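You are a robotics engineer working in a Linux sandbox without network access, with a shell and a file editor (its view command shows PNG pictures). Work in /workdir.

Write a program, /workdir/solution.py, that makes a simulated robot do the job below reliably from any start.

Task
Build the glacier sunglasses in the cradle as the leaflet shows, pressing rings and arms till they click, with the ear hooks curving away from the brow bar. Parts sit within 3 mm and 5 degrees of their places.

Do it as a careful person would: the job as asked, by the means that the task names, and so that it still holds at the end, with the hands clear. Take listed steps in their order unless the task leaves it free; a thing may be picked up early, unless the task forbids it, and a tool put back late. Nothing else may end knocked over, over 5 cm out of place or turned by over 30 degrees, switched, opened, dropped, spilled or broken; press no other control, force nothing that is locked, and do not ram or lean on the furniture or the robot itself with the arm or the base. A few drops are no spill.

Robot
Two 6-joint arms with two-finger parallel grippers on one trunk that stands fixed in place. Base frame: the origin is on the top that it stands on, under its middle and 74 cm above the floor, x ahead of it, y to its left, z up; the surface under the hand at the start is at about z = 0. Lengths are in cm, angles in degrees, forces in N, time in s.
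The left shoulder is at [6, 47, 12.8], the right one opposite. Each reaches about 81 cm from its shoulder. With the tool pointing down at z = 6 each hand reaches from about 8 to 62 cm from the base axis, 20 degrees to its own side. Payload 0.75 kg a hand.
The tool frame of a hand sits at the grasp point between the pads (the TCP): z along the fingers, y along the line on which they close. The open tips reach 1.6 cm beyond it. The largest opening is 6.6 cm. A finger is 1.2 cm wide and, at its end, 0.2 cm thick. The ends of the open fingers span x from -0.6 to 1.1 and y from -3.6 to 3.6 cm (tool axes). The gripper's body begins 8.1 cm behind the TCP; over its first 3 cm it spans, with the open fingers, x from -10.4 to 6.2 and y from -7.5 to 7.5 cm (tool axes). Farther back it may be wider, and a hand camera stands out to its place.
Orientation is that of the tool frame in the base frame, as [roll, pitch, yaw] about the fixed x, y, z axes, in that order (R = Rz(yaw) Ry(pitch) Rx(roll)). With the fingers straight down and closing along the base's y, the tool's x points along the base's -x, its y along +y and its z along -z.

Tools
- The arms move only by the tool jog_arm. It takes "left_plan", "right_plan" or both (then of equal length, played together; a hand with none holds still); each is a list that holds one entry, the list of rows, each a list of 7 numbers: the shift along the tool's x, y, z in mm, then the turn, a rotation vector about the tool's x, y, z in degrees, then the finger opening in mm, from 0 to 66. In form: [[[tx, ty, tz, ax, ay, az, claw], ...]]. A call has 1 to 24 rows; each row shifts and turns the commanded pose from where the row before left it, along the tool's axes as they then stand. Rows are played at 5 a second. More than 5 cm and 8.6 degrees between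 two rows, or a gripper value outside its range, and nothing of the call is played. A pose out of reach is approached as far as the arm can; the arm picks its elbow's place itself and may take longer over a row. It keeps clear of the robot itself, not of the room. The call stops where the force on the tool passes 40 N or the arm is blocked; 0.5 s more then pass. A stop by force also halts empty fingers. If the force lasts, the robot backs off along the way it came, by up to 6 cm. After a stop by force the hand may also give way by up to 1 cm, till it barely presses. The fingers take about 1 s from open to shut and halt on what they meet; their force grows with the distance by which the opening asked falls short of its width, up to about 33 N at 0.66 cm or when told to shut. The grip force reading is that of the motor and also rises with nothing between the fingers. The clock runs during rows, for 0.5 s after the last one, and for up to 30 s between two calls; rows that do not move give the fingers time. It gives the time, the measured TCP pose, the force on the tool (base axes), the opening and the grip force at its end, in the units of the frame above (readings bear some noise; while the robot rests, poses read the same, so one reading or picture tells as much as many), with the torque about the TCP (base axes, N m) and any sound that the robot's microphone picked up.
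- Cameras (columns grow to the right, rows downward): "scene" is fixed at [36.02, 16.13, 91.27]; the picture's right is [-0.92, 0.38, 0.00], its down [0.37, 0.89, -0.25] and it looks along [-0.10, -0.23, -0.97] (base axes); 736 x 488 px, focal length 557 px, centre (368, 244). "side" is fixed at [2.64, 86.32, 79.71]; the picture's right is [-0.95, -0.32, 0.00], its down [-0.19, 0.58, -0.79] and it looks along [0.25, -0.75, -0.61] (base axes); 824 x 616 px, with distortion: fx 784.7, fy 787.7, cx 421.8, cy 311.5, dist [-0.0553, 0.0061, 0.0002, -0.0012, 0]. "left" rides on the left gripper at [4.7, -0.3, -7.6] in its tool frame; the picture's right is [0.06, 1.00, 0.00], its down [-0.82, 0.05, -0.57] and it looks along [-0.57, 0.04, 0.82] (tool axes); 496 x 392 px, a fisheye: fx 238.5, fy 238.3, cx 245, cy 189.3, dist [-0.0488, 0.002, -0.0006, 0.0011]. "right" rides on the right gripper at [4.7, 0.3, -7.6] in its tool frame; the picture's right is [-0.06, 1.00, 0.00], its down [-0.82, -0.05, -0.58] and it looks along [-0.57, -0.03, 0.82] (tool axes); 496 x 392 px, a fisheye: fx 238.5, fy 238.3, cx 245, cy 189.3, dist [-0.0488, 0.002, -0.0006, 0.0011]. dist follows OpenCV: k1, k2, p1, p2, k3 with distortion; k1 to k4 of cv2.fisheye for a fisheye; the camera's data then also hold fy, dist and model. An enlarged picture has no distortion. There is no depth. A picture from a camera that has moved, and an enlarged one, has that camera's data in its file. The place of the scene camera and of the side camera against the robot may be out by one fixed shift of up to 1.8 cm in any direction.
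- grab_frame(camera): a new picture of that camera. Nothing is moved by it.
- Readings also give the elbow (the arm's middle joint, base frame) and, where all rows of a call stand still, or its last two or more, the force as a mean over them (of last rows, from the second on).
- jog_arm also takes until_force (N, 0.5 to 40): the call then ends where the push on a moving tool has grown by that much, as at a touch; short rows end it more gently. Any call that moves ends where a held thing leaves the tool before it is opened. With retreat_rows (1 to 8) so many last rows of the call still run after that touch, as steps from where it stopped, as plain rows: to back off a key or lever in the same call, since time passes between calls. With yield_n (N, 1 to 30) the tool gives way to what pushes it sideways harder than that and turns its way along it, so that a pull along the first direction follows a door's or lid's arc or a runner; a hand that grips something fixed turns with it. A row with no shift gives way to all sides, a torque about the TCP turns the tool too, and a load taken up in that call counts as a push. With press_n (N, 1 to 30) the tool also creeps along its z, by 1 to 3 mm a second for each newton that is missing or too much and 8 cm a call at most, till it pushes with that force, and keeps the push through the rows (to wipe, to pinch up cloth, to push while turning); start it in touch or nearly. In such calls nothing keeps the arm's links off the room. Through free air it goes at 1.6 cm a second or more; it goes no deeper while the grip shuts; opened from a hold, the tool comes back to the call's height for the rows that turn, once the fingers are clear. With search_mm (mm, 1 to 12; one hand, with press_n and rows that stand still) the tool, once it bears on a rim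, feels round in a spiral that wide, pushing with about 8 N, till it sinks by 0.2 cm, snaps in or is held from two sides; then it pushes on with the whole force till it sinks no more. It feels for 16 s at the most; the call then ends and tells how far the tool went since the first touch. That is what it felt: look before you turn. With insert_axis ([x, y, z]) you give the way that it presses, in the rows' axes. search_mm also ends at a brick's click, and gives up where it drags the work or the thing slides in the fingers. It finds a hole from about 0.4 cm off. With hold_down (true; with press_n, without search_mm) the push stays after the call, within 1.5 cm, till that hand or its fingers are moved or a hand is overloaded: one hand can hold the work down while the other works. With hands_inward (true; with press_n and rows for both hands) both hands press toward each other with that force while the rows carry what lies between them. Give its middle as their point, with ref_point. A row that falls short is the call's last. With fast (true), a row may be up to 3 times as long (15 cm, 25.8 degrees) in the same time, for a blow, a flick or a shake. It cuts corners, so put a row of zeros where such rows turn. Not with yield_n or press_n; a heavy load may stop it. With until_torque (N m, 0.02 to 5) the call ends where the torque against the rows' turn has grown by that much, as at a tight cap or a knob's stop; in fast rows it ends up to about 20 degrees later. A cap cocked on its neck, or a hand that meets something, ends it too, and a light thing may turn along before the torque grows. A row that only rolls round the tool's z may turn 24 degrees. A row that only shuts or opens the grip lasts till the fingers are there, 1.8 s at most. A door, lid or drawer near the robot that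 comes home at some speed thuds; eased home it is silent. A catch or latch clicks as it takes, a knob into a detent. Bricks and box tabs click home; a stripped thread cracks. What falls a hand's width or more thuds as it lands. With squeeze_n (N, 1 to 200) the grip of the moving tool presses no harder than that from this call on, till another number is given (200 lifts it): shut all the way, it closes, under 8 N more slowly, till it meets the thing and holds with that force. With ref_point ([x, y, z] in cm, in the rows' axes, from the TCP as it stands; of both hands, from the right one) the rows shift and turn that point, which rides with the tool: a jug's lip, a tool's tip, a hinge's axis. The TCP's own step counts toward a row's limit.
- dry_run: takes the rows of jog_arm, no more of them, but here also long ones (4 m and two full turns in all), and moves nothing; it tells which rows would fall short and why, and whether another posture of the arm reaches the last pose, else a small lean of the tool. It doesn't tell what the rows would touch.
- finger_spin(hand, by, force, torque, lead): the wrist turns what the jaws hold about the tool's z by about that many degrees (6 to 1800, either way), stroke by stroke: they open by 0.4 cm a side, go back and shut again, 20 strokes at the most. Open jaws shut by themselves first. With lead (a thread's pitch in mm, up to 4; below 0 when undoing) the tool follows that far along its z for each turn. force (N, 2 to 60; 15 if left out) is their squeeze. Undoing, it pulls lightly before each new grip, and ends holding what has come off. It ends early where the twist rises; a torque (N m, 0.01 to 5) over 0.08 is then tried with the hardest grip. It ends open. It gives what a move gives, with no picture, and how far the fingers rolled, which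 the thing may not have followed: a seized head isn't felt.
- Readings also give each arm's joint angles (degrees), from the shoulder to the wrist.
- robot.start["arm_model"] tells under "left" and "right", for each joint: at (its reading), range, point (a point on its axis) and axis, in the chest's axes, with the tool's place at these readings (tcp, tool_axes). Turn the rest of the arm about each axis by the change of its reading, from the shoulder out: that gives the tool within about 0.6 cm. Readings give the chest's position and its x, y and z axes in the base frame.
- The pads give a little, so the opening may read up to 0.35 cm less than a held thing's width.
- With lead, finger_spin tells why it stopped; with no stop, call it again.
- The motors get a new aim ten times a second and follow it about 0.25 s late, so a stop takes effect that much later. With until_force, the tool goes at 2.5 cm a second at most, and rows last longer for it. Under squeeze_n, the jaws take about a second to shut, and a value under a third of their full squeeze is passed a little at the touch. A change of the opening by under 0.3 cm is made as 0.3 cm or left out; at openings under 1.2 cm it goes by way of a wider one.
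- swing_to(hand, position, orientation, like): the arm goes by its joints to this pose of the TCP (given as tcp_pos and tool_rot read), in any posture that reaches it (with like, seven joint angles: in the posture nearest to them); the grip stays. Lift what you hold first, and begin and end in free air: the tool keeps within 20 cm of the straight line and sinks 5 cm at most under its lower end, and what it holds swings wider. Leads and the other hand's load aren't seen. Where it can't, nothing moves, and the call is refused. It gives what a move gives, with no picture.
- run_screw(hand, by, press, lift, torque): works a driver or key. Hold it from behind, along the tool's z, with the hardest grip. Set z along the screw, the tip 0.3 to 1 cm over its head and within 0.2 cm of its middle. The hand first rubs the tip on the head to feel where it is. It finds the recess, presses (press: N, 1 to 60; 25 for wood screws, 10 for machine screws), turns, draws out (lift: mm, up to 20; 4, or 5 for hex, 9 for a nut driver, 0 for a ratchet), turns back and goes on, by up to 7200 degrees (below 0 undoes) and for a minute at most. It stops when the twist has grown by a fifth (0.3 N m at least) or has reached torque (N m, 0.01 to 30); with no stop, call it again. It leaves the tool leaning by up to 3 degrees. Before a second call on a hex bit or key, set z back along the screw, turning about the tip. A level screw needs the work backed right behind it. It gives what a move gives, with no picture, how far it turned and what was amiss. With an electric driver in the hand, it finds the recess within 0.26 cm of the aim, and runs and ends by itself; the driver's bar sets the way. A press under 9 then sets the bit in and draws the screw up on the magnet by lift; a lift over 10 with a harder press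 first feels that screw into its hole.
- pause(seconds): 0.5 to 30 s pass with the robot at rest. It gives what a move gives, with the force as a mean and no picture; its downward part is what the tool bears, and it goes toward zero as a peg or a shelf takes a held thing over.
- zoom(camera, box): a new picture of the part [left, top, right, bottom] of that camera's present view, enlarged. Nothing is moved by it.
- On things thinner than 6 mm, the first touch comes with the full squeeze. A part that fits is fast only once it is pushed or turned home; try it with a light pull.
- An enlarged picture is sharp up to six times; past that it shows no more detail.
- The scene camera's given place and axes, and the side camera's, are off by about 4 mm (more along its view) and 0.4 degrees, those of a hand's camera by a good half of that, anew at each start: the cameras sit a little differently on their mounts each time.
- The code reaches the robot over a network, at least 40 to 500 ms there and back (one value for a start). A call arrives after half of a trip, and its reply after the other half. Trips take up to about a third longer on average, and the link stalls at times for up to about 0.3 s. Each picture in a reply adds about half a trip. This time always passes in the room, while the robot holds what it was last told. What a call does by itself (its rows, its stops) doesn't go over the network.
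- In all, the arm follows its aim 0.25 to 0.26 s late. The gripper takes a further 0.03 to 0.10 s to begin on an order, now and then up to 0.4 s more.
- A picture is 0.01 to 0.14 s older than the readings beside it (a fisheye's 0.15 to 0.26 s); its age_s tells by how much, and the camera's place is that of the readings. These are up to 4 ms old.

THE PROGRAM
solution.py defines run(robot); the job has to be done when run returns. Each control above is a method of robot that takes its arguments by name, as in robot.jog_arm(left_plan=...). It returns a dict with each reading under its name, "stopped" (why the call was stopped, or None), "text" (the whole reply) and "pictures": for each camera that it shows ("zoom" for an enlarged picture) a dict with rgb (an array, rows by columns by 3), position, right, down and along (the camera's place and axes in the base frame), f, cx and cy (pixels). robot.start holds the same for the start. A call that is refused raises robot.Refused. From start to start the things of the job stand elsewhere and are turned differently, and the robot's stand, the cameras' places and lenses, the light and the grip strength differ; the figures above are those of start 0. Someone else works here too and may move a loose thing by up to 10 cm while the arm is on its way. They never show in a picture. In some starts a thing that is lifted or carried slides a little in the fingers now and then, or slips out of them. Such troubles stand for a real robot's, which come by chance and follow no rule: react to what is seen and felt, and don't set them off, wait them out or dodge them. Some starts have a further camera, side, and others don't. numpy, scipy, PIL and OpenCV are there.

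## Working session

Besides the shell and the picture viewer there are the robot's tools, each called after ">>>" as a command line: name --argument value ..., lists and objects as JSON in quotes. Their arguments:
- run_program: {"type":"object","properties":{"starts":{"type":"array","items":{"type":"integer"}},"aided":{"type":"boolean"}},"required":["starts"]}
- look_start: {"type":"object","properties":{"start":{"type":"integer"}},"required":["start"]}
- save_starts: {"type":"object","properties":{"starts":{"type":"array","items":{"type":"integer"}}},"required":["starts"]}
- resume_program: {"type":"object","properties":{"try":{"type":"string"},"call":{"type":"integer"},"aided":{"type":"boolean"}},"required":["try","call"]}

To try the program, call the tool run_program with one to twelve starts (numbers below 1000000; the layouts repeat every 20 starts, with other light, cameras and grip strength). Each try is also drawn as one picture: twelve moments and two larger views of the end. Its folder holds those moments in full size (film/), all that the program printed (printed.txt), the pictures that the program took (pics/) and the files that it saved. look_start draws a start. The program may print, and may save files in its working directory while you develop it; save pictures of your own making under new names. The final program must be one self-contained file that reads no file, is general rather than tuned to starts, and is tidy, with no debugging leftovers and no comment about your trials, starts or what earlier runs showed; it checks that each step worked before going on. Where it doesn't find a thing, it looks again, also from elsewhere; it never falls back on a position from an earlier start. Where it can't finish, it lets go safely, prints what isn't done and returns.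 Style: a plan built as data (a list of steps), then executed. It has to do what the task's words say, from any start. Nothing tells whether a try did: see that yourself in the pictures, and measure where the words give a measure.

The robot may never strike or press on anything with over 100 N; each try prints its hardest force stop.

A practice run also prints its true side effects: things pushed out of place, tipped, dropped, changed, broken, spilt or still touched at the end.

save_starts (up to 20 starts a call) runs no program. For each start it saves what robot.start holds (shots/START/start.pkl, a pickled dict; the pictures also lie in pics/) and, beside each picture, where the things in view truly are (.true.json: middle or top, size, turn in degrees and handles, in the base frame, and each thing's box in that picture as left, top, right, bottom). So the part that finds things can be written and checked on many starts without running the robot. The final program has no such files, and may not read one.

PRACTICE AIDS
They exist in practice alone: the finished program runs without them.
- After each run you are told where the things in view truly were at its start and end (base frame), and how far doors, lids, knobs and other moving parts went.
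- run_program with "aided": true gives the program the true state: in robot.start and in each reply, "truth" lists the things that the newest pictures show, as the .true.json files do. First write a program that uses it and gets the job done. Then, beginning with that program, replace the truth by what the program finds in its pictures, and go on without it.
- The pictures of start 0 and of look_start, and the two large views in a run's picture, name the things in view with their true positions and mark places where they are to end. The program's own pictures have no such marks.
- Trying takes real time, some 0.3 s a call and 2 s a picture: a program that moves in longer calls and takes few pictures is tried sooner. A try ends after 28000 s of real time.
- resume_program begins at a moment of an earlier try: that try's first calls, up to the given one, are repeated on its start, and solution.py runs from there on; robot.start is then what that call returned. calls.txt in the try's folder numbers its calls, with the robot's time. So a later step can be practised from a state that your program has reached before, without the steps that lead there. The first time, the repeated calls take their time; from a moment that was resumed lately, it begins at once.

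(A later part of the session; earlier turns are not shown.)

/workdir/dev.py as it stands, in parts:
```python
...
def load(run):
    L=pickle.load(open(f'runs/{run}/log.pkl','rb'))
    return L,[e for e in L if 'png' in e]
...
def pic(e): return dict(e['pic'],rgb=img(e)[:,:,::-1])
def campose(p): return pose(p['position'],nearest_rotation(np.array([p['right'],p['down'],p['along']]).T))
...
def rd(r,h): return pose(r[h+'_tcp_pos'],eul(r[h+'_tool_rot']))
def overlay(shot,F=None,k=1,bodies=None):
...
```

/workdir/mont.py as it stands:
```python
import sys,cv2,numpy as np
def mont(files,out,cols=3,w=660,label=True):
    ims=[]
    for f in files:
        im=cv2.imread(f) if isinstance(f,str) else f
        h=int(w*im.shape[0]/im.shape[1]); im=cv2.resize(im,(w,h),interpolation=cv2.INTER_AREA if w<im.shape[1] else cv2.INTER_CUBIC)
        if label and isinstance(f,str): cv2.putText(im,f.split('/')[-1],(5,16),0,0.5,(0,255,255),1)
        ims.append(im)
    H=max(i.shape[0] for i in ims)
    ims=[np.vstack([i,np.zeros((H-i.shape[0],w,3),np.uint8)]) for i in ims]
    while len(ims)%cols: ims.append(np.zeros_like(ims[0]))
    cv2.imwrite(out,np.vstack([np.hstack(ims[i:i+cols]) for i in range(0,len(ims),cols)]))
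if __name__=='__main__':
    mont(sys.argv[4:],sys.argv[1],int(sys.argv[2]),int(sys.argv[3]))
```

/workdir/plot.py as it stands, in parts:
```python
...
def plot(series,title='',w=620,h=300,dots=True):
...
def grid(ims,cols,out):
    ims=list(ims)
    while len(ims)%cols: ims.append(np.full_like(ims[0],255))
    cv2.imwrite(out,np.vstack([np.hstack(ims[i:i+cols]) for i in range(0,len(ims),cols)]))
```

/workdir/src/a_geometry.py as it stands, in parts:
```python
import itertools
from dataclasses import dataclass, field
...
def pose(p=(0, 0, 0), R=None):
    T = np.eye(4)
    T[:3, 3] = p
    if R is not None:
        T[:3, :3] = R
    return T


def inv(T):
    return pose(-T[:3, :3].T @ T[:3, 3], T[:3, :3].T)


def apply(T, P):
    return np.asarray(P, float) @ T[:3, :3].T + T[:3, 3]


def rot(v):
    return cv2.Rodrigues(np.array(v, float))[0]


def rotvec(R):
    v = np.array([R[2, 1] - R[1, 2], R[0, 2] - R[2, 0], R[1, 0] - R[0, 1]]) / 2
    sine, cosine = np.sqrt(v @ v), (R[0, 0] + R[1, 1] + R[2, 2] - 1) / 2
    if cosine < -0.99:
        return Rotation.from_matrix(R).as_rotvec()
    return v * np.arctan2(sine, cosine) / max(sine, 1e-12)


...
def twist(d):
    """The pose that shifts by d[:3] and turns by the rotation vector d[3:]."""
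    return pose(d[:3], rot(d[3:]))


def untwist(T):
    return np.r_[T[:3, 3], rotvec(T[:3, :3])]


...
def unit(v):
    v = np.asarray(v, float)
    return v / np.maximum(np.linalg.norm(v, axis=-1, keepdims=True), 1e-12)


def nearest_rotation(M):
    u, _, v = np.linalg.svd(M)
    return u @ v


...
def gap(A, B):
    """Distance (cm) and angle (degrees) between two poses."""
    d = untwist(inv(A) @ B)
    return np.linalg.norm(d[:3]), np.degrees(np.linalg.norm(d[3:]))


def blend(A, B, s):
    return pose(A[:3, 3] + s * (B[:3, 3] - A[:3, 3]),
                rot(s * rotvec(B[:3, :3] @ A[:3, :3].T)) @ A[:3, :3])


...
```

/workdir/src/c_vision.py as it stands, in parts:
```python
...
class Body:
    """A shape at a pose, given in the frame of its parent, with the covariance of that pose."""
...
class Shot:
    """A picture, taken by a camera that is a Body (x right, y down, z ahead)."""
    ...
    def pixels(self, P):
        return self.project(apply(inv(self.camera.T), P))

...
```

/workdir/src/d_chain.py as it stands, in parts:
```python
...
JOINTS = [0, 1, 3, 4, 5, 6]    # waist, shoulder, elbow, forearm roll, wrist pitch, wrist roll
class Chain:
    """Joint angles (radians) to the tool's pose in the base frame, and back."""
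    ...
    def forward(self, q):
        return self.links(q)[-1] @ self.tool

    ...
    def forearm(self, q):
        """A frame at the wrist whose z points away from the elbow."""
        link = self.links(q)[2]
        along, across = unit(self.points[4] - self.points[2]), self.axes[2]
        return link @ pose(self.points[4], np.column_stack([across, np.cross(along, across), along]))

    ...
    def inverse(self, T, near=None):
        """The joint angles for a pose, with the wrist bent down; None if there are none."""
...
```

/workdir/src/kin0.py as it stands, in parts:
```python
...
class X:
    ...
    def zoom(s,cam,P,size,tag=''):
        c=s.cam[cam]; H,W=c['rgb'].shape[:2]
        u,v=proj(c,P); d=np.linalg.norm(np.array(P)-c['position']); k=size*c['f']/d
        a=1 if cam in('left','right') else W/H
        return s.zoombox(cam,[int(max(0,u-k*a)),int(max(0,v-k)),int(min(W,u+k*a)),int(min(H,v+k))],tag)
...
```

>>> run_program --starts '[10,12]' --aided true

```text
start 10: the program ran to its end; ended at 400 s after 307 calls; force stops 0; side effects: none; picture: runs/007_start10/film.png
truly, at the start (base frame, cm): glacier frame middle [41.5, 16.2, 2.1], turned -90.0 degrees; dark lens middle [31.0, 21.2, 1.9], turned -90.0 degrees; side shield middle [39.4, -11.1, 2.1], turned 178.0 degrees; ear hook middle [41.1, -20.3, 3.7], turned -90.0 degrees; dark lens middle [31.0, 12.2, 1.9], turned -90.0 degrees; side shield middle [44.8, -16.8, 2.1], turned -12.0 degrees; ear hook middle [41.1, -24.8, 3.7], turned -90.0 degrees; lens ring middle [31.0, -13.8, 1.9], turned -90.0 degrees; temple arm middle [42.7, 2.8, 6.4], turned -90.0 degrees; lens ring middle [31.0, -22.8, 1.9], turned -90.0 degrees; temple arm middle [42.7, -3.2,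 6.4], turned -90.0 degrees; frame cradle middle [33.0, -0.3, 1.9], turned -90.0 degrees; small parts board middle [35.5, -0.3, 1.7], turned -90.0 degrees; glacier sunglasses leaflet middle [59.0, 4.5, 13.3], turned -89.0 degrees
truly, at the end (base frame, cm): glacier frame middle [41.5, 16.2, 2.1], turned -90.0 degrees; dark lens middle [31.0, 21.2, 1.9], turned -90.0 degrees; side shield middle [39.4, -11.1, 2.1], turned 178.0 degrees; ear hook middle [41.1, -20.3, 3.7], turned -90.0 degrees; dark lens middle [31.0, 12.2, 1.9], turned -90.0 degrees; side shield middle [44.8, -16.8, 2.1], turned -12.0 degrees; ear hook middle [41.1, -24.8, 3.7], turned -90.0 degrees; lens ring middle [31.0, -13.8, 1.9], turned -90.0 degrees; temple arm middle [42.7, 2.8, 6.4], turned -90.0 degrees; lens ring middle [31.0, -22.8, 1.9], turned -90.0 degrees; temple arm middle [42.7, -3.2, 6.4], turned -90.0 degrees; frame cradle middle [33.0, -0.3, 1.9], turned -90.0 degrees; small parts board middle [35.5, -0.3, 1.7], turned -90.0 degrees; glacier sunglasses leaflet middle [59.0, 4.5, 13.3], turned -89.0 degrees
{'left': array([ 0.69929469,  0.0427081 ,  1.73590535,  0.54331203,  1.01239423,
       -1.08295286]), 'right': array([ 0.88610748,  0.13518259,  1.50154093, -0.00196632,  1.36597216,
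        0.01288987])}
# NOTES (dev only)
-
/workdir/runs/007_start10

start 12: the program ran to its end; ended at 397 s after 307 calls; force stops 0; side effects: none; picture: runs/007_start12/film.png
truly, at the start (base frame, cm): glacier frame middle [41.5, 16.2, 2.1], turned -90.0 degrees; dark lens middle [31.0, 21.2, 1.9], turned -90.0 degrees; side shield middle [45.4, -9.5, 2.1], turned -128.0 degrees; ear hook middle [41.1, -20.3, 3.7], turned -90.0 degrees; dark lens middle [31.0, 12.2, 1.9], turned -90.0 degrees; side shield middle [39.8, -12.2, 2.1], turned -117.0 degrees; ear hook middle [41.1, -24.8, 3.7], turned -90.0 degrees; lens ring middle [31.0, -13.8, 1.9], turned -90.0 degrees; temple arm middle [42.7, 2.8, 6.4], turned -90.0 degrees; lens ring middle [31.0, -22.8, 1.9], turned -90.0 degrees; temple arm middle [42.7, -3.2, 6.4], turned -90.0 degrees; frame cradle middle [33.0, -0.3, 1.9], turned -90.0 degrees; small parts board middle [35.5, -0.3, 1.7], turned -90.0 degrees; glacier sunglasses leaflet middle [59.4, -4.4, 13.3], turned -92.0 degrees; orange cloth middle [35.6, -57.7, 2.0], its own corners [[30.0, -52.7, 0.1], [26.5, -59.2, 0.8], [45.3, -60.9, 0.1], [40.4, -48.5, 0.1]], 23% lying open
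truly, at the end (base frame, cm): glacier frame middle [41.5, 16.2, 2.1], turned -90.0 degrees; dark lens middle [31.0, 21.2, 1.9], turned -90.0 degrees; side shield middle [45.4, -9.5, 2.1], turned -128.0 degrees; ear hook middle [41.1, -20.3, 3.7], turned -90.0 degrees; dark lens middle [31.0, 12.2, 1.9], turned -90.0 degrees; side shield middle [39.8, -12.2, 2.1], turned -117.0 degrees; ear hook middle [41.1, -24.8, 3.7], turned -90.0 degrees; lens ring middle [31.0, -13.8, 1.9], turned -90.0 degrees; temple arm middle [42.7, 2.8, 6.4], turned -90.0 degrees; lens ring middle [31.0, -22.8, 1.9], turned -90.0 degrees; temple arm middle [42.7, -3.2, 6.4], turned -90.0 degrees; frame cradle middle [33.0, -0.3, 1.9], turned -90.0 degrees; small parts board middle [35.5, -0.3, 1.7], turned -90.0 degrees; glacier sunglasses leaflet middle [59.4, -4.4, 13.3], turned -92.0 degrees
{'left': array([ 0.69963516,  0.04184392,  1.73544691,  0.54284798,  1.01310345,
       -1.08188651]), 'right': array([ 0.886263  ,  0.13445922,  1.5011474 , -0.00194223,  1.36709994,
        0.01310185])}
# NOTES (dev only)
-
/workdir/runs/007_start12
```

```bash
cd /workdir && cat > an7.py <<'E'
from dev import *
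import sys,collections
R=collections.defaultdict(list)
for f in sys.argv[1:]:
    D=pickle.load(open(f'runs/{f}/log.pkl','rb'))
    for h in ('left','right'):
        ch=Chain(D['start'],h)
        for e in D['log'][1:]:
            T=ch.forward(e['q'][h]); G=ch.forward(e['g'][h]); d=(T[:3,3]-G[:3,3])*10
            r=unit(np.r_[(G[:3,3]-ch.points[1])[:2],0]); d=[d@r,d@np.cross(Z,r),d[2]]
            tag=e['tag']; key=(h,)+(tag if tag[0]=='ramp' else (tag[0],tag[2]))
            R[key].append(np.r_[d,np.degrees(e['q'][h]-e['g'][h])])
for k in sorted(R,key=str):
    a=np.array(R[k]); print(k,'mean',a.mean(0)[:3].round(2),'sd',a.std(0)[:3].round(2),'P(lat<.5) %.2f'%(np.hypot(a[:,0],a[:,1])<.5).mean(),'| j mean',a.mean(0)[3:].round(2),'sd',a.std(0)[3:].round(2))
E
python an7.py 007_start10 007_start12
```

```text
('left', 'A', 0) mean [-1.63 -1.62 -1.2 ] sd [1.04 1.16 2.76] P(lat<.5) 0.00 | j mean [ 0.18 -0.32  0.65  0.1  -0.41  0.07] sd [0.17 0.32 0.26 0.13 0.25 0.27]
('left', 'A', 1) mean [-1.54 -1.38 -2.28] sd [0.95 1.37 1.35] P(lat<.5) 0.00 | j mean [ 0.16 -0.17  0.63  0.08 -0.35  0.07] sd [0.18 0.18 0.27 0.14 0.22 0.22]
('left', 'A', 2) mean [-1.44 -1.55 -2.5 ] sd [0.93 1.23 1.39] P(lat<.5) 0.06 | j mean [ 0.17 -0.12  0.61  0.12 -0.34  0.06] sd [0.16 0.17 0.26 0.14 0.21 0.22]
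('left', 'A', 3) mean [-1.47 -1.61 -1.47] sd [0.87 1.13 2.36] P(lat<.5) 0.06 | j mean [ 0.18 -0.24  0.59  0.11 -0.34  0.05] sd [0.16 0.22 0.27 0.13 0.22 0.23]
('left', 'A', 4) mean [-1.28 -1.55 -2.19] sd [0.9  1.17 1.34] P(lat<.5) 0.17 | j mean [ 0.18 -0.13  0.57  0.09 -0.34  0.06] sd [0.15 0.15 0.28 0.13 0.22 0.2 ]
('left', 'A', 5) mean [-1.24 -1.49 -2.04] sd [0.86 1.23 1.66] P(lat<.5) 0.11 | j mean [ 0.18 -0.14  0.55  0.08 -0.34  0.08] sd [0.16 0.15 0.27 0.13 0.21 0.21]
('left', 'B', 0) mean [-1.8  -1.8   1.11] sd [1.04 1.53 3.49] P(lat<.5) 0.06 | j mean [ 0.18 -0.57  0.59  0.15 -0.37  0.06] sd [0.22 0.33 0.31 0.18 0.16 0.35]
('left', 'B', 1) mean [-1.53 -1.7  -1.05] sd [0.97 1.31 1.55] P(lat<.5) 0.00 | j mean [ 0.18 -0.31  0.62  0.14 -0.39  0.09] sd [0.18 0.14 0.24 0.14 0.12 0.31]
('left', 'B', 2) mean [-1.63 -1.73 -1.8 ] sd [0.99 1.48 0.9 ] P(lat<.5) 0.06 | j mean [ 0.19 -0.22  0.62  0.09 -0.33  0.16] sd [0.2  0.16 0.26 0.14 0.19 0.24]
('left', 'B', 3) mean [-1.45 -1.83 -1.49] sd [0.9  1.48 1.39] P(lat<.5) 0.06 | j mean [ 0.19 -0.24  0.61  0.15 -0.37  0.07] sd [0.2  0.16 0.23 0.17 0.14 0.33]
('left', 'B', 4) mean [-1.55 -1.75 -1.64] sd [0.85 1.55 1.63] P(lat<.5) 0.06 | j mean [ 0.18 -0.24  0.63  0.15 -0.35  0.05] sd [0.21 0.2  0.24 0.1  0.16 0.25]
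('left', 'B', 5) mean [-1.48 -1.64 -2.  ] sd [0.77 1.46 0.86] P(lat<.5) 0.06 | j mean [ 0.17 -0.19  0.62  0.14 -0.36  0.06] sd [0.21 0.16 0.23 0.13 0.15 0.3 ]
('left', 'C', 0) mean [-1.18 -0.44  1.04] sd [0.97 0.81 3.95] P(lat<.5) 0.11 | j mean [ 0.02 -0.38  0.33  0.07 -0.17  0.06] sd [0.14 0.48 0.32 0.1  0.26 0.22]
('left', 'C', 1) mean [-0.63 -0.4   1.15] sd [0.71 0.66 2.33] P(lat<.5) 0.06 | j mean [ 0.02 -0.2   0.06  0.03  0.05 -0.01] sd [0.09 0.31 0.16 0.13 0.16 0.25]
('left', 'C', 2) mean [-0.42 -0.04  1.64] sd [0.51 0.54 1.93] P(lat<.5) 0.33 | j mean [-0.   -0.2  -0.04 -0.05  0.09 -0.01] sd [0.09 0.23 0.14 0.16 0.16 0.22]
('left', 'C', 3) mean [0.18 0.17 1.41] sd [0.63 0.66 1.58] P(lat<.5) 0.33 | j mean [-0.01 -0.11 -0.09 -0.03  0.   -0.01] sd [0.11 0.16 0.16 0.2  0.21 0.21]
('left', 'C', 4) mean [0.52 0.11 1.59] sd [0.68 0.78 1.79] P(lat<.5) 0.28 | j mean [ 0.02 -0.1  -0.13 -0.04 -0.06  0.05] sd [0.12 0.16 0.15 0.3  0.13 0.44]
('left', 'C', 5) mean [ 0.33 -0.23  1.49] sd [0.6  0.73 1.74] P(lat<.5) 0.22 | j mean [ 0.04 -0.1  -0.1   0.01 -0.02  0.03] sd [0.1  0.17 0.15 0.19 0.12 0.26]
('left', 'D', 0) mean [-2.07 -2.07  1.63] sd [0.93 1.28 1.7 ] P(lat<.5) 0.00 | j mean [ 0.2  -0.67  0.63  0.17 -0.36  0.08] sd [0.17 0.32 0.25 0.14 0.2  0.26]
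('left', 'D', 1) mean [-2.37 -2.18  1.98] sd [0.8  1.49 1.02] P(lat<.5) 0.00 | j mean [ 0.22 -0.75  0.67  0.13 -0.35  0.15] sd [0.22 0.19 0.26 0.17 0.23 0.38]
('left', 'D', 2) mean [-2.37 -2.15  1.57] sd [0.81 1.42 1.  ] P(lat<.5) 0.00 | j mean [ 0.23 -0.72  0.69  0.09 -0.37  0.15] sd [0.2  0.15 0.27 0.13 0.22 0.26]
('left', 'D', 3) mean [-2.2  -2.37  1.82] sd [0.93 1.49 1.15] P(lat<.5) 0.00 | j mean [ 0.25 -0.71  0.66  0.14 -0.38  0.13] sd [0.22 0.25 0.26 0.18 0.19 0.37]
('left', 'D', 4) mean [-2.26 -2.44  2.09] sd [0.93 1.67 1.04] P(lat<.5) 0.00 | j mean [ 0.27 -0.76  0.67  0.1  -0.4   0.17] sd [0.25 0.22 0.27 0.17 0.19 0.37]
('left', 'D', 5) mean [-2.4  -2.59  1.94] sd [1.06 1.44 0.95] P(lat<.5) 0.00 | j mean [ 0.31 -0.78  0.7   0.05 -0.42  0.27] sd [0.22 0.18 0.23 0.18 0.16 0.37]
('left', 'E', 0) mean [-0.97 -1.44 -0.35] sd [0.81 1.4  1.86] P(lat<.5) 0.06 | j mean [ 0.23 -0.47  0.77  0.12 -0.84  0.16] sd [0.23 0.43 0.37 0.22 0.71 0.5 ]
('left', 'E', 1) mean [-1.33 -1.18 -1.77] sd [1.05 1.26 1.91] P(lat<.5) 0.11 | j mean [ 0.12 -0.25  0.69  0.18 -0.5   0.09] sd [0.17 0.23 0.3  0.18 0.38 0.42]
('left', 'E', 2) mean [-1.18 -1.21 -2.16] sd [1.06 1.3  1.34] P(lat<.5) 0.17 | j mean [ 0.15 -0.19  0.67  0.12 -0.52  0.14] sd [0.16 0.22 0.31 0.18 0.39 0.38]
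('left', 'E', 3) mean [-1.29 -1.51 -1.38] sd [1.01 1.29 2.52] P(lat<.5) 0.17 | j mean [ 0.2  -0.3   0.67  0.1  -0.54  0.15] sd [0.19 0.27 0.28 0.18 0.4  0.42]
('left', 'E', 4) mean [-1.18 -1.44 -1.98] sd [0.96 1.51 1.23] P(lat<.5) 0.17 | j mean [ 0.18 -0.21  0.66  0.11 -0.52  0.15] sd [0.2  0.2  0.26 0.13 0.4  0.39]
('left', 'E', 5) mean [-1.14 -1.43 -2.  ] sd [0.92 1.49 1.18] P(lat<.5) 0.17 | j mean [ 0.18 -0.2   0.65  0.11 -0.51  0.15] sd [0.19 0.2  0.25 0.14 0.38 0.4 ]
('left', 'ramp', 1, 0) mean [-0.24  0.74  2.71] sd [0.59 0.61 1.38] P(lat<.5) 0.17 | j mean [-0.12 -0.07 -0.47 -0.16  0.61  0.06] sd [0.11 0.14 0.16 0.07 0.18 0.12]
('left', 'ramp', 1, 2) mean [-0.92  0.06 -7.93] sd [0.61 0.72 1.39] P(lat<.5) 0.17 | j mean [-0.1   0.59  0.59  0.21 -0.04 -0.29] sd [0.13 0.15 0.18 0.1  0.16 0.15]
('left', 'ramp', 16, 0) mean [-0.17  0.38  4.65] sd [0.32 0.15 0.6 ] P(lat<.5) 0.58 | j mean [-0.07 -0.3  -0.47 -0.13  0.5   0.09] sd [0.02 0.05 0.13 0.05 0.13 0.13]
('left', 'ramp', 16, 2) mean [-1.05 -0.2  -6.41] sd [0.35 0.15 0.62] P(lat<.5) 0.08 | j mean [-0.05  0.37  0.63  0.2  -0.17 -0.3 ] sd [0.02 0.05 0.13 0.07 0.09 0.16]
('left', 'ramp', 4, 0) mean [-0.06  0.51  3.77] sd [0.25 0.26 0.63] P(lat<.5) 0.42 | j mean [-0.08 -0.18 -0.48 -0.15  0.52  0.12] sd [0.04 0.06 0.06 0.07 0.1  0.2 ]
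('left', 'ramp', 4, 2) mean [-0.83 -0.07 -6.47] sd [0.43 0.41 0.82] P(lat<.5) 0.25 | j mean [-0.07  0.47  0.5   0.18 -0.04 -0.21] sd [0.05 0.04 0.17 0.07 0.09 0.19]
('right', 'A', 0) mean [ 0.17 -0.47  0.89] sd [0.84 0.87 2.66] P(lat<.5) 0.06 | j mean [-0.08 -0.17  0.08  0.03 -0.2  -0.16] sd [0.15 0.33 0.3  0.12 0.26 0.18]
('right', 'A', 1) mean [ 0.08 -0.49 -0.82] sd [0.7  0.71 1.77] P(lat<.5) 0.11 | j mean [-0.06  0.02  0.13 -0.02 -0.16 -0.13] sd [0.09 0.18 0.25 0.08 0.23 0.19]
('right', 'A', 2) mean [-0.18 -0.37  0.21] sd [0.99 0.71 2.75] P(lat<.5) 0.11 | j mean [-0.05 -0.12  0.13 -0.01 -0.13 -0.12] sd [0.09 0.35 0.23 0.15 0.23 0.2 ]
('right', 'A', 3) mean [ 0.05 -0.36  0.2 ] sd [0.97 0.59 2.45] P(lat<.5) 0.17 | j mean [-0.04 -0.1   0.11 -0.01 -0.18 -0.11] sd [0.08 0.34 0.19 0.12 0.16 0.19]
('right', 'A', 4) mean [ 0.01 -0.29 -0.04] sd [0.85 0.72 2.19] P(lat<.5) 0.22 | j mean [-0.02 -0.09  0.14 -0.03 -0.19 -0.09] sd [0.08 0.25 0.16 0.16 0.22 0.19]
('right', 'A', 5) mean [ 0.17 -0.13 -0.2 ] sd [0.83 0.7  2.13] P(lat<.5) 0.17 | j mean [-0.   -0.05  0.12 -0.03 -0.2  -0.05] sd [0.06 0.29 0.18 0.13 0.18 0.16]
('right', 'B', 0) mean [ 0.23 -0.47  0.33] sd [0.99 0.83 2.21] P(lat<.5) 0.17 | j mean [-0.07 -0.14  0.15  0.01 -0.29 -0.14] sd [0.12 0.34 0.3  0.13 0.2  0.22]
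('right', 'B', 1) mean [ 0.18 -0.39 -0.08] sd [1.03 0.72 2.11] P(lat<.5) 0.22 | j mean [-0.07 -0.08  0.14  0.03 -0.24 -0.18] sd [0.11 0.26 0.26 0.11 0.26 0.17]
('right', 'B', 2) mean [ 0.06 -0.32 -0.4 ] sd [0.69 0.68 1.86] P(lat<.5) 0.28 | j mean [-0.07 -0.06  0.17  0.05 -0.23 -0.19] sd [0.11 0.2  0.21 0.1  0.19 0.19]
('right', 'B', 3) mean [ 0.21 -0.33 -0.42] sd [0.72 0.76 1.74] P(lat<.5) 0.28 | j mean [-0.04 -0.04  0.14 -0.   -0.23 -0.16] sd [0.1  0.21 0.22 0.11 0.22 0.17]
('right', 'B', 4) mean [ 0.18 -0.2  -0.28] sd [0.78 0.61 1.77] P(lat<.5) 0.39 | j mean [-0.04 -0.06  0.16  0.04 -0.25 -0.15] sd [0.08 0.2  0.2  0.08 0.23 0.16]
('right', 'B', 5) mean [ 0.2  -0.3  -0.18] sd [0.67 0.54 1.62] P(lat<.5) 0.33 | j mean [-0.05 -0.08  0.16  0.02 -0.27 -0.14] sd [0.08 0.23 0.21 0.12 0.25 0.16]
('right', 'C', 0) mean [-0.   -0.69  0.87] sd [0.82 0.89 3.23] P(lat<.5) 0.00 | j mean [-0.1  -0.15  0.06  0.01 -0.12 -0.1 ] sd [0.14 0.24 0.38 0.1  0.24 0.16]
('right', 'C', 1) mean [-0.08 -0.1  -0.7 ] sd [0.62 0.63 1.63] P(lat<.5) 0.22 | j mean [-0.01  0.05  0.05 -0.02 -0.02  0.05] sd [0.09 0.21 0.15 0.1  0.17 0.2 ]
('right', 'C', 2) mean [-0.2   0.02  0.32] sd [0.67 0.55 1.51] P(lat<.5) 0.28 | j mean [ 0.03 -0.06  0.02 -0.05  0.02  0.06] sd [0.08 0.2  0.13 0.07 0.21 0.13]
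('right', 'C', 3) mean [-0.03  0.41 -0.54] sd [0.59 0.44 2.52] P(lat<.5) 0.33 | j mean [ 0.08  0.07 -0.   -0.05  0.04  0.11] sd [0.07 0.29 0.15 0.12 0.16 0.17]
('right', 'C', 4) mean [-0.26  0.4   0.81] sd [0.86 0.43 1.18] P(lat<.5) 0.39 | j mean [ 0.04 -0.08 -0.05  0.03  0.1  -0.02] sd [0.09 0.18 0.15 0.11 0.18 0.21]
('right', 'C', 5) mean [0.31 0.07 0.08] sd [0.78 0.42 2.21] P(lat<.5) 0.44 | j mean [-0.02  0.03 -0.06  0.07 -0.02 -0.02] sd [0.06 0.23 0.17 0.1  0.2  0.11]
('right', 'D', 0) mean [-0.01 -0.6   0.06] sd [0.88 0.86 1.51] P(lat<.5) 0.11 | j mean [-0.1  -0.16  0.22  0.03 -0.3  -0.1 ] sd [0.1  0.22 0.25 0.12 0.23 0.13]
('right', 'D', 1) mean [ 0.02 -0.63  0.81] sd [0.86 0.85 1.33] P(lat<.5) 0.11 | j mean [-0.09 -0.21  0.15  0.01 -0.25 -0.11] sd [0.1  0.24 0.27 0.13 0.24 0.14]
('right', 'D', 2) mean [ 0.18 -0.38  0.62] sd [1.1  0.74 1.32] P(lat<.5) 0.11 | j mean [-0.05 -0.17  0.13 -0.01 -0.26 -0.06] sd [0.13 0.28 0.25 0.17 0.15 0.2 ]
('right', 'D', 3) mean [ 0.25 -0.53  0.58] sd [0.89 0.96 1.3 ] P(lat<.5) 0.22 | j mean [-0.07 -0.15  0.12 -0.01 -0.26 -0.09] sd [0.14 0.22 0.25 0.13 0.2  0.18]
('right', 'D', 4) mean [ 0.04 -0.57  0.96] sd [0.85 0.85 1.38] P(lat<.5) 0.17 | j mean [-0.11 -0.21  0.13  0.07 -0.23 -0.15] sd [0.12 0.22 0.28 0.14 0.28 0.14]
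('right', 'D', 5) mean [ 0.28 -0.55  0.67] sd [0.82 0.71 1.36] P(lat<.5) 0.22 | j mean [-0.09 -0.16  0.11  0.03 -0.26 -0.11] sd [0.1  0.24 0.25 0.15 0.21 0.18]
('right', 'E', 0) mean [ 0.14 -0.36 -0.62] sd [0.82 0.98 2.48] P(lat<.5) 0.17 | j mean [-0.05 -0.06  0.21  0.   -0.3  -0.08] sd [0.16 0.32 0.37 0.17 0.32 0.28]
('right', 'E', 1) mean [ 0.03 -0.4   0.48] sd [0.69 0.73 1.68] P(lat<.5) 0.33 | j mean [-0.06 -0.19  0.19  0.02 -0.29 -0.1 ] sd [0.12 0.31 0.35 0.16 0.4  0.31]
('right', 'E', 2) mean [ 0.25 -0.39 -0.24] sd [0.62 0.61 1.38] P(lat<.5) 0.28 | j mean [-0.07 -0.09  0.19  0.03 -0.31 -0.17] sd [0.08 0.28 0.31 0.14 0.41 0.29]
('right', 'E', 3) mean [-0.05 -0.11  0.07] sd [0.4  0.71 2.01] P(lat<.5) 0.39 | j mean [-0.03 -0.15  0.2   0.03 -0.27 -0.13] sd [0.09 0.33 0.3  0.13 0.41 0.26]
('right', 'E', 4) mean [ 0.08 -0.24 -0.49] sd [0.49 0.83 1.47] P(lat<.5) 0.44 | j mean [-0.03 -0.06  0.19 -0.01 -0.26 -0.09] sd [0.12 0.28 0.29 0.15 0.4  0.25]
('right', 'E', 5) mean [ 0.01 -0.23  0.52] sd [0.6  0.7  1.91] P(lat<.5) 0.44 | j mean [-0.04 -0.16  0.14  0.02 -0.22 -0.1 ] sd [0.12 0.32 0.34 0.15 0.41 0.24]
('right', 'ramp', 1, 0) mean [ 1.    0.36 -1.43] sd [0.54 0.65 1.25] P(lat<.5) 0.00 | j mean [ 0.09  0.57 -0.53 -0.09  0.5  -0.02] sd [0.06 0.09 0.25 0.08 0.14 0.16]
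('right', 'ramp', 1, 2) mean [-0.24  0.42 -7.96] sd [0.49 0.56 1.18] P(lat<.5) 0.42 | j mean [ 0.09  0.71  0.48 -0.08 -0.11 -0.02] sd [0.04 0.11 0.22 0.08 0.12 0.15]
('right', 'ramp', 16, 0) mean [0.4  0.31 2.02] sd [0.41 0.18 1.  ] P(lat<.5) 0.50 | j mean [ 0.08  0.07 -0.48 -0.09  0.43 -0.05] sd [0.06 0.08 0.13 0.09 0.1  0.07]
('right', 'ramp', 16, 2) mean [-0.95  0.23 -4.32] sd [0.23 0.16 0.82] P(lat<.5) 0.00 | j mean [ 0.07  0.21  0.5  -0.08 -0.13 -0.07] sd [0.05 0.1  0.07 0.09 0.05 0.09]
('right', 'ramp', 4, 0) mean [ 0.6   0.17 -0.22] sd [0.34 0.22 1.18] P(lat<.5) 0.33 | j mean [ 0.06  0.33 -0.43 -0.09  0.41 -0.07] sd [0.04 0.09 0.13 0.08 0.07 0.11]
('right', 'ramp', 4, 2) mean [-0.68  0.1  -5.92] sd [0.37 0.2  0.89] P(lat<.5) 0.33 | j mean [ 0.05  0.45  0.45 -0.08 -0.05 -0.09] sd [0.05 0.11 0.11 0.09 0.07 0.1 ]
```

```bash
cd /workdir && cat > an7.py <<'E'
from dev import *
import sys,collections
R=collections.defaultdict(list)
for f in sys.argv[1:]:
    D=pickle.load(open(f'runs/{f}/log.pkl','rb'))
    for h in ('left','right'):
        ch=Chain(D['start'],h)
        for e in D['log'][1:]:
            T=ch.forward(e['q'][h]); G=ch.forward(e['g'][h]); d=(T[:3,3]-G[:3,3])*10
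            r=unit(np.r_[(G[:3,3]-ch.points[1])[:2],0]); d=[d@r,d@np.cross(Z,r),d[2]]
            tag=e['tag']
            if tag[0]=='ramp': R[tag,f,h].append(np.r_[d,np.degrees(e['q'][h]-e['g'][h])])
            elif tag[2]>=1: R[tag[0],f,h].append(np.r_[d,np.degrees(e['q'][h]-e['g'][h])])
S=collections.defaultdict(list)
for k,a in R.items(): S[k[0]].append(np.std(a,0))
for k,a in S.items(): print(k,np.mean(a,0).round(2))
for k,a in R.items():
    if k[0] in('D',('ramp',16,0),('ramp',16,2)): print(k,np.mean(a,0).round(2))
D=pickle.load(open(f'runs/{f}/log.pkl','rb'))
from plot import plot,grid
L=[e for e in D['log'] if e['tag'][0] in 'C']
grid([plot([np.degrees([e[k]['right'][j]-L[0]['g']['right'][j] for e in L]) for k in 'uqg'],f'j{j} u q g',w=900,h=260) for j in range(6)],2,'pics/p.png')
E
python an7.py 007_start10 007_start12
```

```text
('ramp', 1, 2) [0.48 0.36 1.17 0.06 0.1  0.18 0.04 0.13 0.08]
('ramp', 1, 0) [0.5  0.4  1.18 0.06 0.08 0.18 0.03 0.12 0.06]
('ramp', 4, 2) [0.35 0.26 0.53 0.04 0.05 0.11 0.03 0.07 0.07]
('ramp', 4, 0) [0.24 0.21 0.75 0.03 0.05 0.09 0.02 0.05 0.06]
('ramp', 16, 2) [0.21 0.14 0.61 0.02 0.06 0.09 0.04 0.07 0.08]
('ramp', 16, 0) [0.32 0.13 0.71 0.02 0.05 0.11 0.02 0.08 0.04]
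A [0.88 0.95 1.93 0.12 0.24 0.22 0.13 0.18 0.18]
B [0.83 1.01 1.49 0.14 0.19 0.2  0.1  0.15 0.21]
C [0.75 0.62 1.91 0.09 0.23 0.16 0.16 0.18 0.23]
D [0.9  1.1  1.11 0.17 0.22 0.22 0.13 0.18 0.25]
E [0.78 1.02 1.72 0.14 0.26 0.3  0.15 0.38 0.32]
(('ramp', 16, 2), '007_start10', 'left') [-1.29 -0.2  -6.5  -0.06  0.34  0.67  0.19 -0.15 -0.37]
(('ramp', 16, 0), '007_start10', 'left') [-0.21  0.4   4.33 -0.07 -0.31 -0.38 -0.1   0.4  -0.02]
('D', '007_start10', 'left') [-2.26 -2.02  1.97  0.21 -0.74  0.67  0.12 -0.39  0.04]
(('ramp', 16, 2), '007_start10', 'right') [-1.1   0.18 -3.8   0.02  0.14  0.49  0.   -0.12  0.02]
(('ramp', 16, 0), '007_start10', 'right') [ 0.16  0.17  2.43  0.02  0.01 -0.48 -0.    0.49  0.02]
('D', '007_start10', 'right') [ 0.37 -0.15  1.39 -0.08 -0.14 -0.06  0.13 -0.1  -0.15]
(('ramp', 16, 2), '007_start12', 'left') [-0.8  -0.2  -6.32 -0.04  0.39  0.59  0.2  -0.2  -0.22]
(('ramp', 16, 0), '007_start12', 'left') [-0.14  0.36  4.97 -0.07 -0.28 -0.56 -0.17  0.6   0.2 ]
('D', '007_start12', 'left') [-2.39 -2.67  1.8   0.3  -0.75  0.69  0.09 -0.38  0.31]
(('ramp', 16, 2), '007_start12', 'right') [-0.81  0.28 -4.85  0.12  0.28  0.5  -0.17 -0.14 -0.16]
(('ramp', 16, 0), '007_start12', 'right') [ 0.65  0.44  1.6   0.14  0.12 -0.47 -0.18  0.37 -0.12]
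('D', '007_start12', 'right') [-0.06 -0.92  0.07 -0.08 -0.22  0.31 -0.09 -0.41 -0.06]
```

View /workdir/pics/p.png

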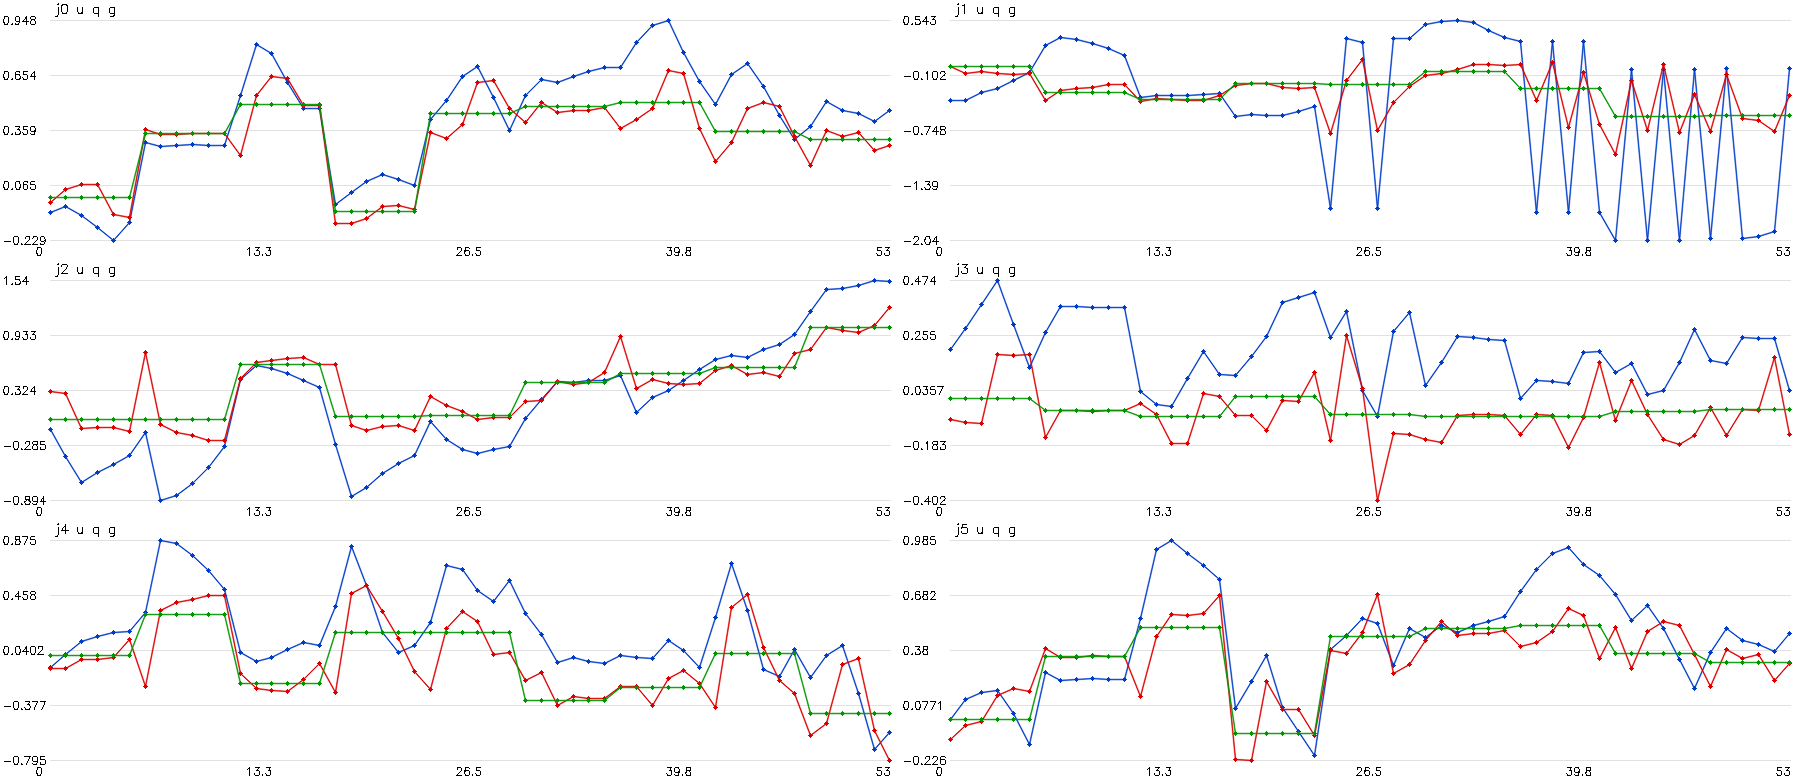

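```bash
cd /workdir
cat > src/e_hand.py <<'E'
# ---------------------------------------------------------------------------
# One hand: its commands, its readings, its camera and where it truly is
# ---------------------------------------------------------------------------

WIDEST = 6.6

# Spreads of what parts a hand from its readings: the base's pose in the world, an offset
# in each joint, and a rest in the tool's frame that fades as the posture changes.
MOUNT_SPREAD = np.r_[2.5, 2.5, 0.15, np.radians([0.2, 0.2, 4.0])]
OFFSET_SPREAD = np.radians([1.0, 1.0, 1.0, 2.5, 2.5, 2.5])
REST_SPREAD = np.r_[np.full(3, 0.12), np.radians(np.full(3, 0.5))]
REST_FADES = np.radians(60)


class Trouble(Exception):
    """Something did not go as it should; the step may be tried again."""


class Slipped(Trouble):
    """The held part has left the fingers."""


def read_pose(reply, side):
    angles = reply[side + '_tool_rot']
    return pose(reply[side + '_tcp_pos'], Rotation.from_euler('xyz', angles, degrees=True).as_matrix())


def camera_pose(picture):
    axes = np.column_stack([picture['right'], picture['down'], picture['along']])
    return pose(picture['position'], nearest_rotation(axes))


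class Hand:
    def __init__(self, robot, side):
        self.robot, self.side = robot, side
        self.chain = Chain(robot.start, side)
        self.aim = read_pose(robot.start, side)
        self.q = np.radians(robot.start[side + '_joint angles'])[JOINTS]
        self.opening = self.width = WIDEST
        self.force = np.zeros(3)
        self.sounds = []
        self.held = None
        self.mount = pose()
        self.errors = np.zeros(18)
        self.doubt = np.diag(np.r_[MOUNT_SPREAD, OFFSET_SPREAD, REST_SPREAD] ** 2)
        self.camera_as_told = inv(self.aim) @ camera_pose(robot.start['pictures'][side])
        self.tool = Body('tool')
        self.camera = Body('camera', None, self.camera_as_told, self.tool)
        self.fingers = [Body(name, SHAPES[name], parent=self.tool, matched=False) for name in ('finger+', 'finger-')]
        self.palm = Body('palm', SHAPES['palm'], parent=self.tool, matched=False)
        self.forearm = Body('forearm', SHAPES['forearm'], matched=False)
        self.bodies = self.fingers + [self.palm, self.forearm]
        self.note(self.aim)

    @property
    def base(self):
        return self.mount @ twist(self.errors[:6])

    def true_pose(self, q, errors=None):
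        e = self.errors if errors is None else errors
        return self.mount @ twist(e[:6]) @ self.chain.forward(q + e[6:12]) @ twist(e[12:])

    def joints(self, T, near=None):
        """The joint readings at which the tool truly has the pose T; None if it is out of reach."""
        q = self.chain.inverse(inv(self.base) @ T @ inv(twist(self.errors[12:])), near)
        return None if q is None else q - self.errors[6:12]

    def outline_at(self, q, width):
        """The shapes of the hand and its forearm, and their poses, in a posture."""
        T = self.true_pose(q)
        poses = [T @ pose((0, s * width / 2, 0)) for s in BOTH] + [T, self.base @ self.chain.forearm(q)]
        return list(zip([body.shape for body in self.bodies], poses))

    def note(self, reading):
        """Take in a new reading of the tool's pose."""
        q = self.chain.inverse(reading, self.q)
        q = self.q if q is None else q
        keep = np.r_[np.ones(12), np.full(6, np.exp(-np.linalg.norm(q - self.q) / REST_FADES))]
        self.errors = self.errors * keep
        self.doubt = self.doubt * np.outer(keep, keep)
        self.doubt[12:, 12:] += np.diag(REST_SPREAD ** 2 * (1.005 - keep[12:] ** 2))
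        self.q = q
        self.tool.local = self.true_pose(q)
        self.forearm.local = self.base @ self.chain.forearm(q)
        for finger, s in zip(self.fingers, BOTH):
            finger.local = pose((0, s * self.width / 2, 0))

    def sensitivity(self):
        back = inv(self.true_pose(self.q))
        return np.column_stack([untwist(back @ self.true_pose(self.q, self.errors + 1e-4 * e)) * 1e4
                                for e in np.eye(18)])

    def expect(self):
        """Set the tool's pose and doubt to what the readings tell."""
        H = self.sensitivity()
        self.tool.local, self.tool.doubt = self.true_pose(self.q), H @ self.doubt @ H.T

    def learn(self):
        """Correct the errors by the pose and doubt that the pictures gave the tool."""
        H = self.sensitivity()
        before = H @ self.doubt @ H.T
        gain = self.doubt @ H.T @ np.linalg.inv(before)
        for _ in range(4):
            self.errors = self.errors + gain @ untwist(inv(self.true_pose(self.q)) @ self.tool.T)
        self.doubt = self.doubt - gain @ (before - self.tool.doubt) @ gain.T

    def shot(self, focus=None, radius=None):
        """A whole picture, or an enlarged one of what lies within radius of the point focus."""
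        if focus is None:
            picture = self.robot.grab_frame(camera=self.side)['pictures'][self.side]
        else:
            whole = Shot(self.robot.start['pictures'][self.side], self.camera)
            half = whole.f[0] * np.arctan2(radius, np.linalg.norm(focus - self.camera.T[:3, 3]))
            half = np.clip(half, 42, 150)
            u, v = np.clip(whole.pixels(np.asarray(focus)), half, whole.size - half)
            box_ = [int(u - half), int(v - half), int(u + half), int(v + half)]
            picture = self.robot.zoom(camera=self.side, box=box_)['pictures']['zoom']
        self.note(camera_pose(picture) @ inv(self.camera_as_told))
        return Shot(picture, self.camera)

    def play(self, aims, opening=None, **options):
        """Send the aims (base frame) as rows. Gives the reason for a stop, or None."""
        if opening is not None:
            self.opening = float(np.clip(opening, 0, WIDEST))
        for first in range(0, len(aims), 24):
            rows, aim = [], self.aim
            for T in aims[first:first + 24]:
                d = untwist(inv(aim) @ T)
                rows.append([*(10 * d[:3]).tolist(), *np.degrees(d[3:]).tolist(), 10 * self.opening])
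                aim = T
            reply = self.robot.jog_arm(**{self.side + '_plan': [rows]}, **options)
            self.aim = aim
            self.absorb(reply)
            if reply['stopped']:
                self.aim = read_pose(reply, self.side)
                return reply['stopped']
        return None

    def absorb(self, reply):
        self.width = reply[self.side + '_grip_width']
        self.force = np.array(reply[self.side + '_ft_force'])
        self.sounds += re.findall(r'click|thud|crack', reply['text'].lower())
        self.note(read_pose(reply, self.side))

    def ramp(self, aim, stride, least=2, **options):
        """Move the aim in a straight line, by at most stride (cm) a row."""
        distance, angle = gap(self.aim, aim)
        n = max(least, int(np.ceil(max(distance, angle * 0.4) / stride)))
        return self.play([blend(self.aim, aim, (k + 1) / n) for k in range(n)], **options)

    def correction(self, T, point=(0, 0, 0), share=1.0, turn_share=1.0):
        """The aim, changed by what the tool lacks to have the pose T; point is given in its frame."""
        q = self.joints(T, self.q)
        if q is None:
            raise Trouble('a pose is out of reach')
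        now, goal = self.chain.forward(self.q), self.chain.forward(q)
        R = rot(turn_share * rotvec(goal[:3, :3] @ now[:3, :3].T)) @ self.aim[:3, :3]
        at = apply(self.aim, point) + share * (apply(goal, point) - apply(now, point))
        return pose(at - R @ np.asarray(point, float), R)
E
sed -i 's/^import itertools$/import itertools\nimport re/' src/a_geometry.py
cat > t1.py <<'E'
from dev import *
L,P=load('006_start9'); ims=[]
for h in ('left','right'):
    es=[e for e in P[56:] if e['cam']==h]
    tool=Body('tool'); C0=inv(rd(es[0]['r'],h))@campose(es[0]['pic']); cam=Body('cam',None,C0,tool)
    for e in es:
        if 'box' in e and (e['tag'] in('claw66','claw10','claw25')):
            w=e['r'][h+'_grip_width']; B=[Body(n,SHAPES[n],pose((0,s*w/2,0)),tool) for n,s in(('finger+',1),('finger-',-1))]
            sh=Shot(pic(e),cam); sh.rgb=np.clip(sh.rgb*1.6,0,255); ims.append(overlay(sh,None,1,B)); print(h,e['tag'],w,e['box'])
mont(ims,'pics/m1.png',3,496)
E
python t1.py
```

```text
left claw66 6.6 [95, 30, 395, 330]
left claw66 6.6 [207, 168, 271, 232]
left claw25 2.5 [95, 30, 395, 330]
left claw25 2.5 [207, 169, 271, 233]
left claw10 1.0 [95, 30, 395, 330]
left claw10 1.0 [207, 169, 271, 233]
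right claw66 6.6 [95, 30, 395, 330]
right claw25 2.5 [95, 30, 395, 330]
right claw10 1.0 [95, 30, 395, 330]
```

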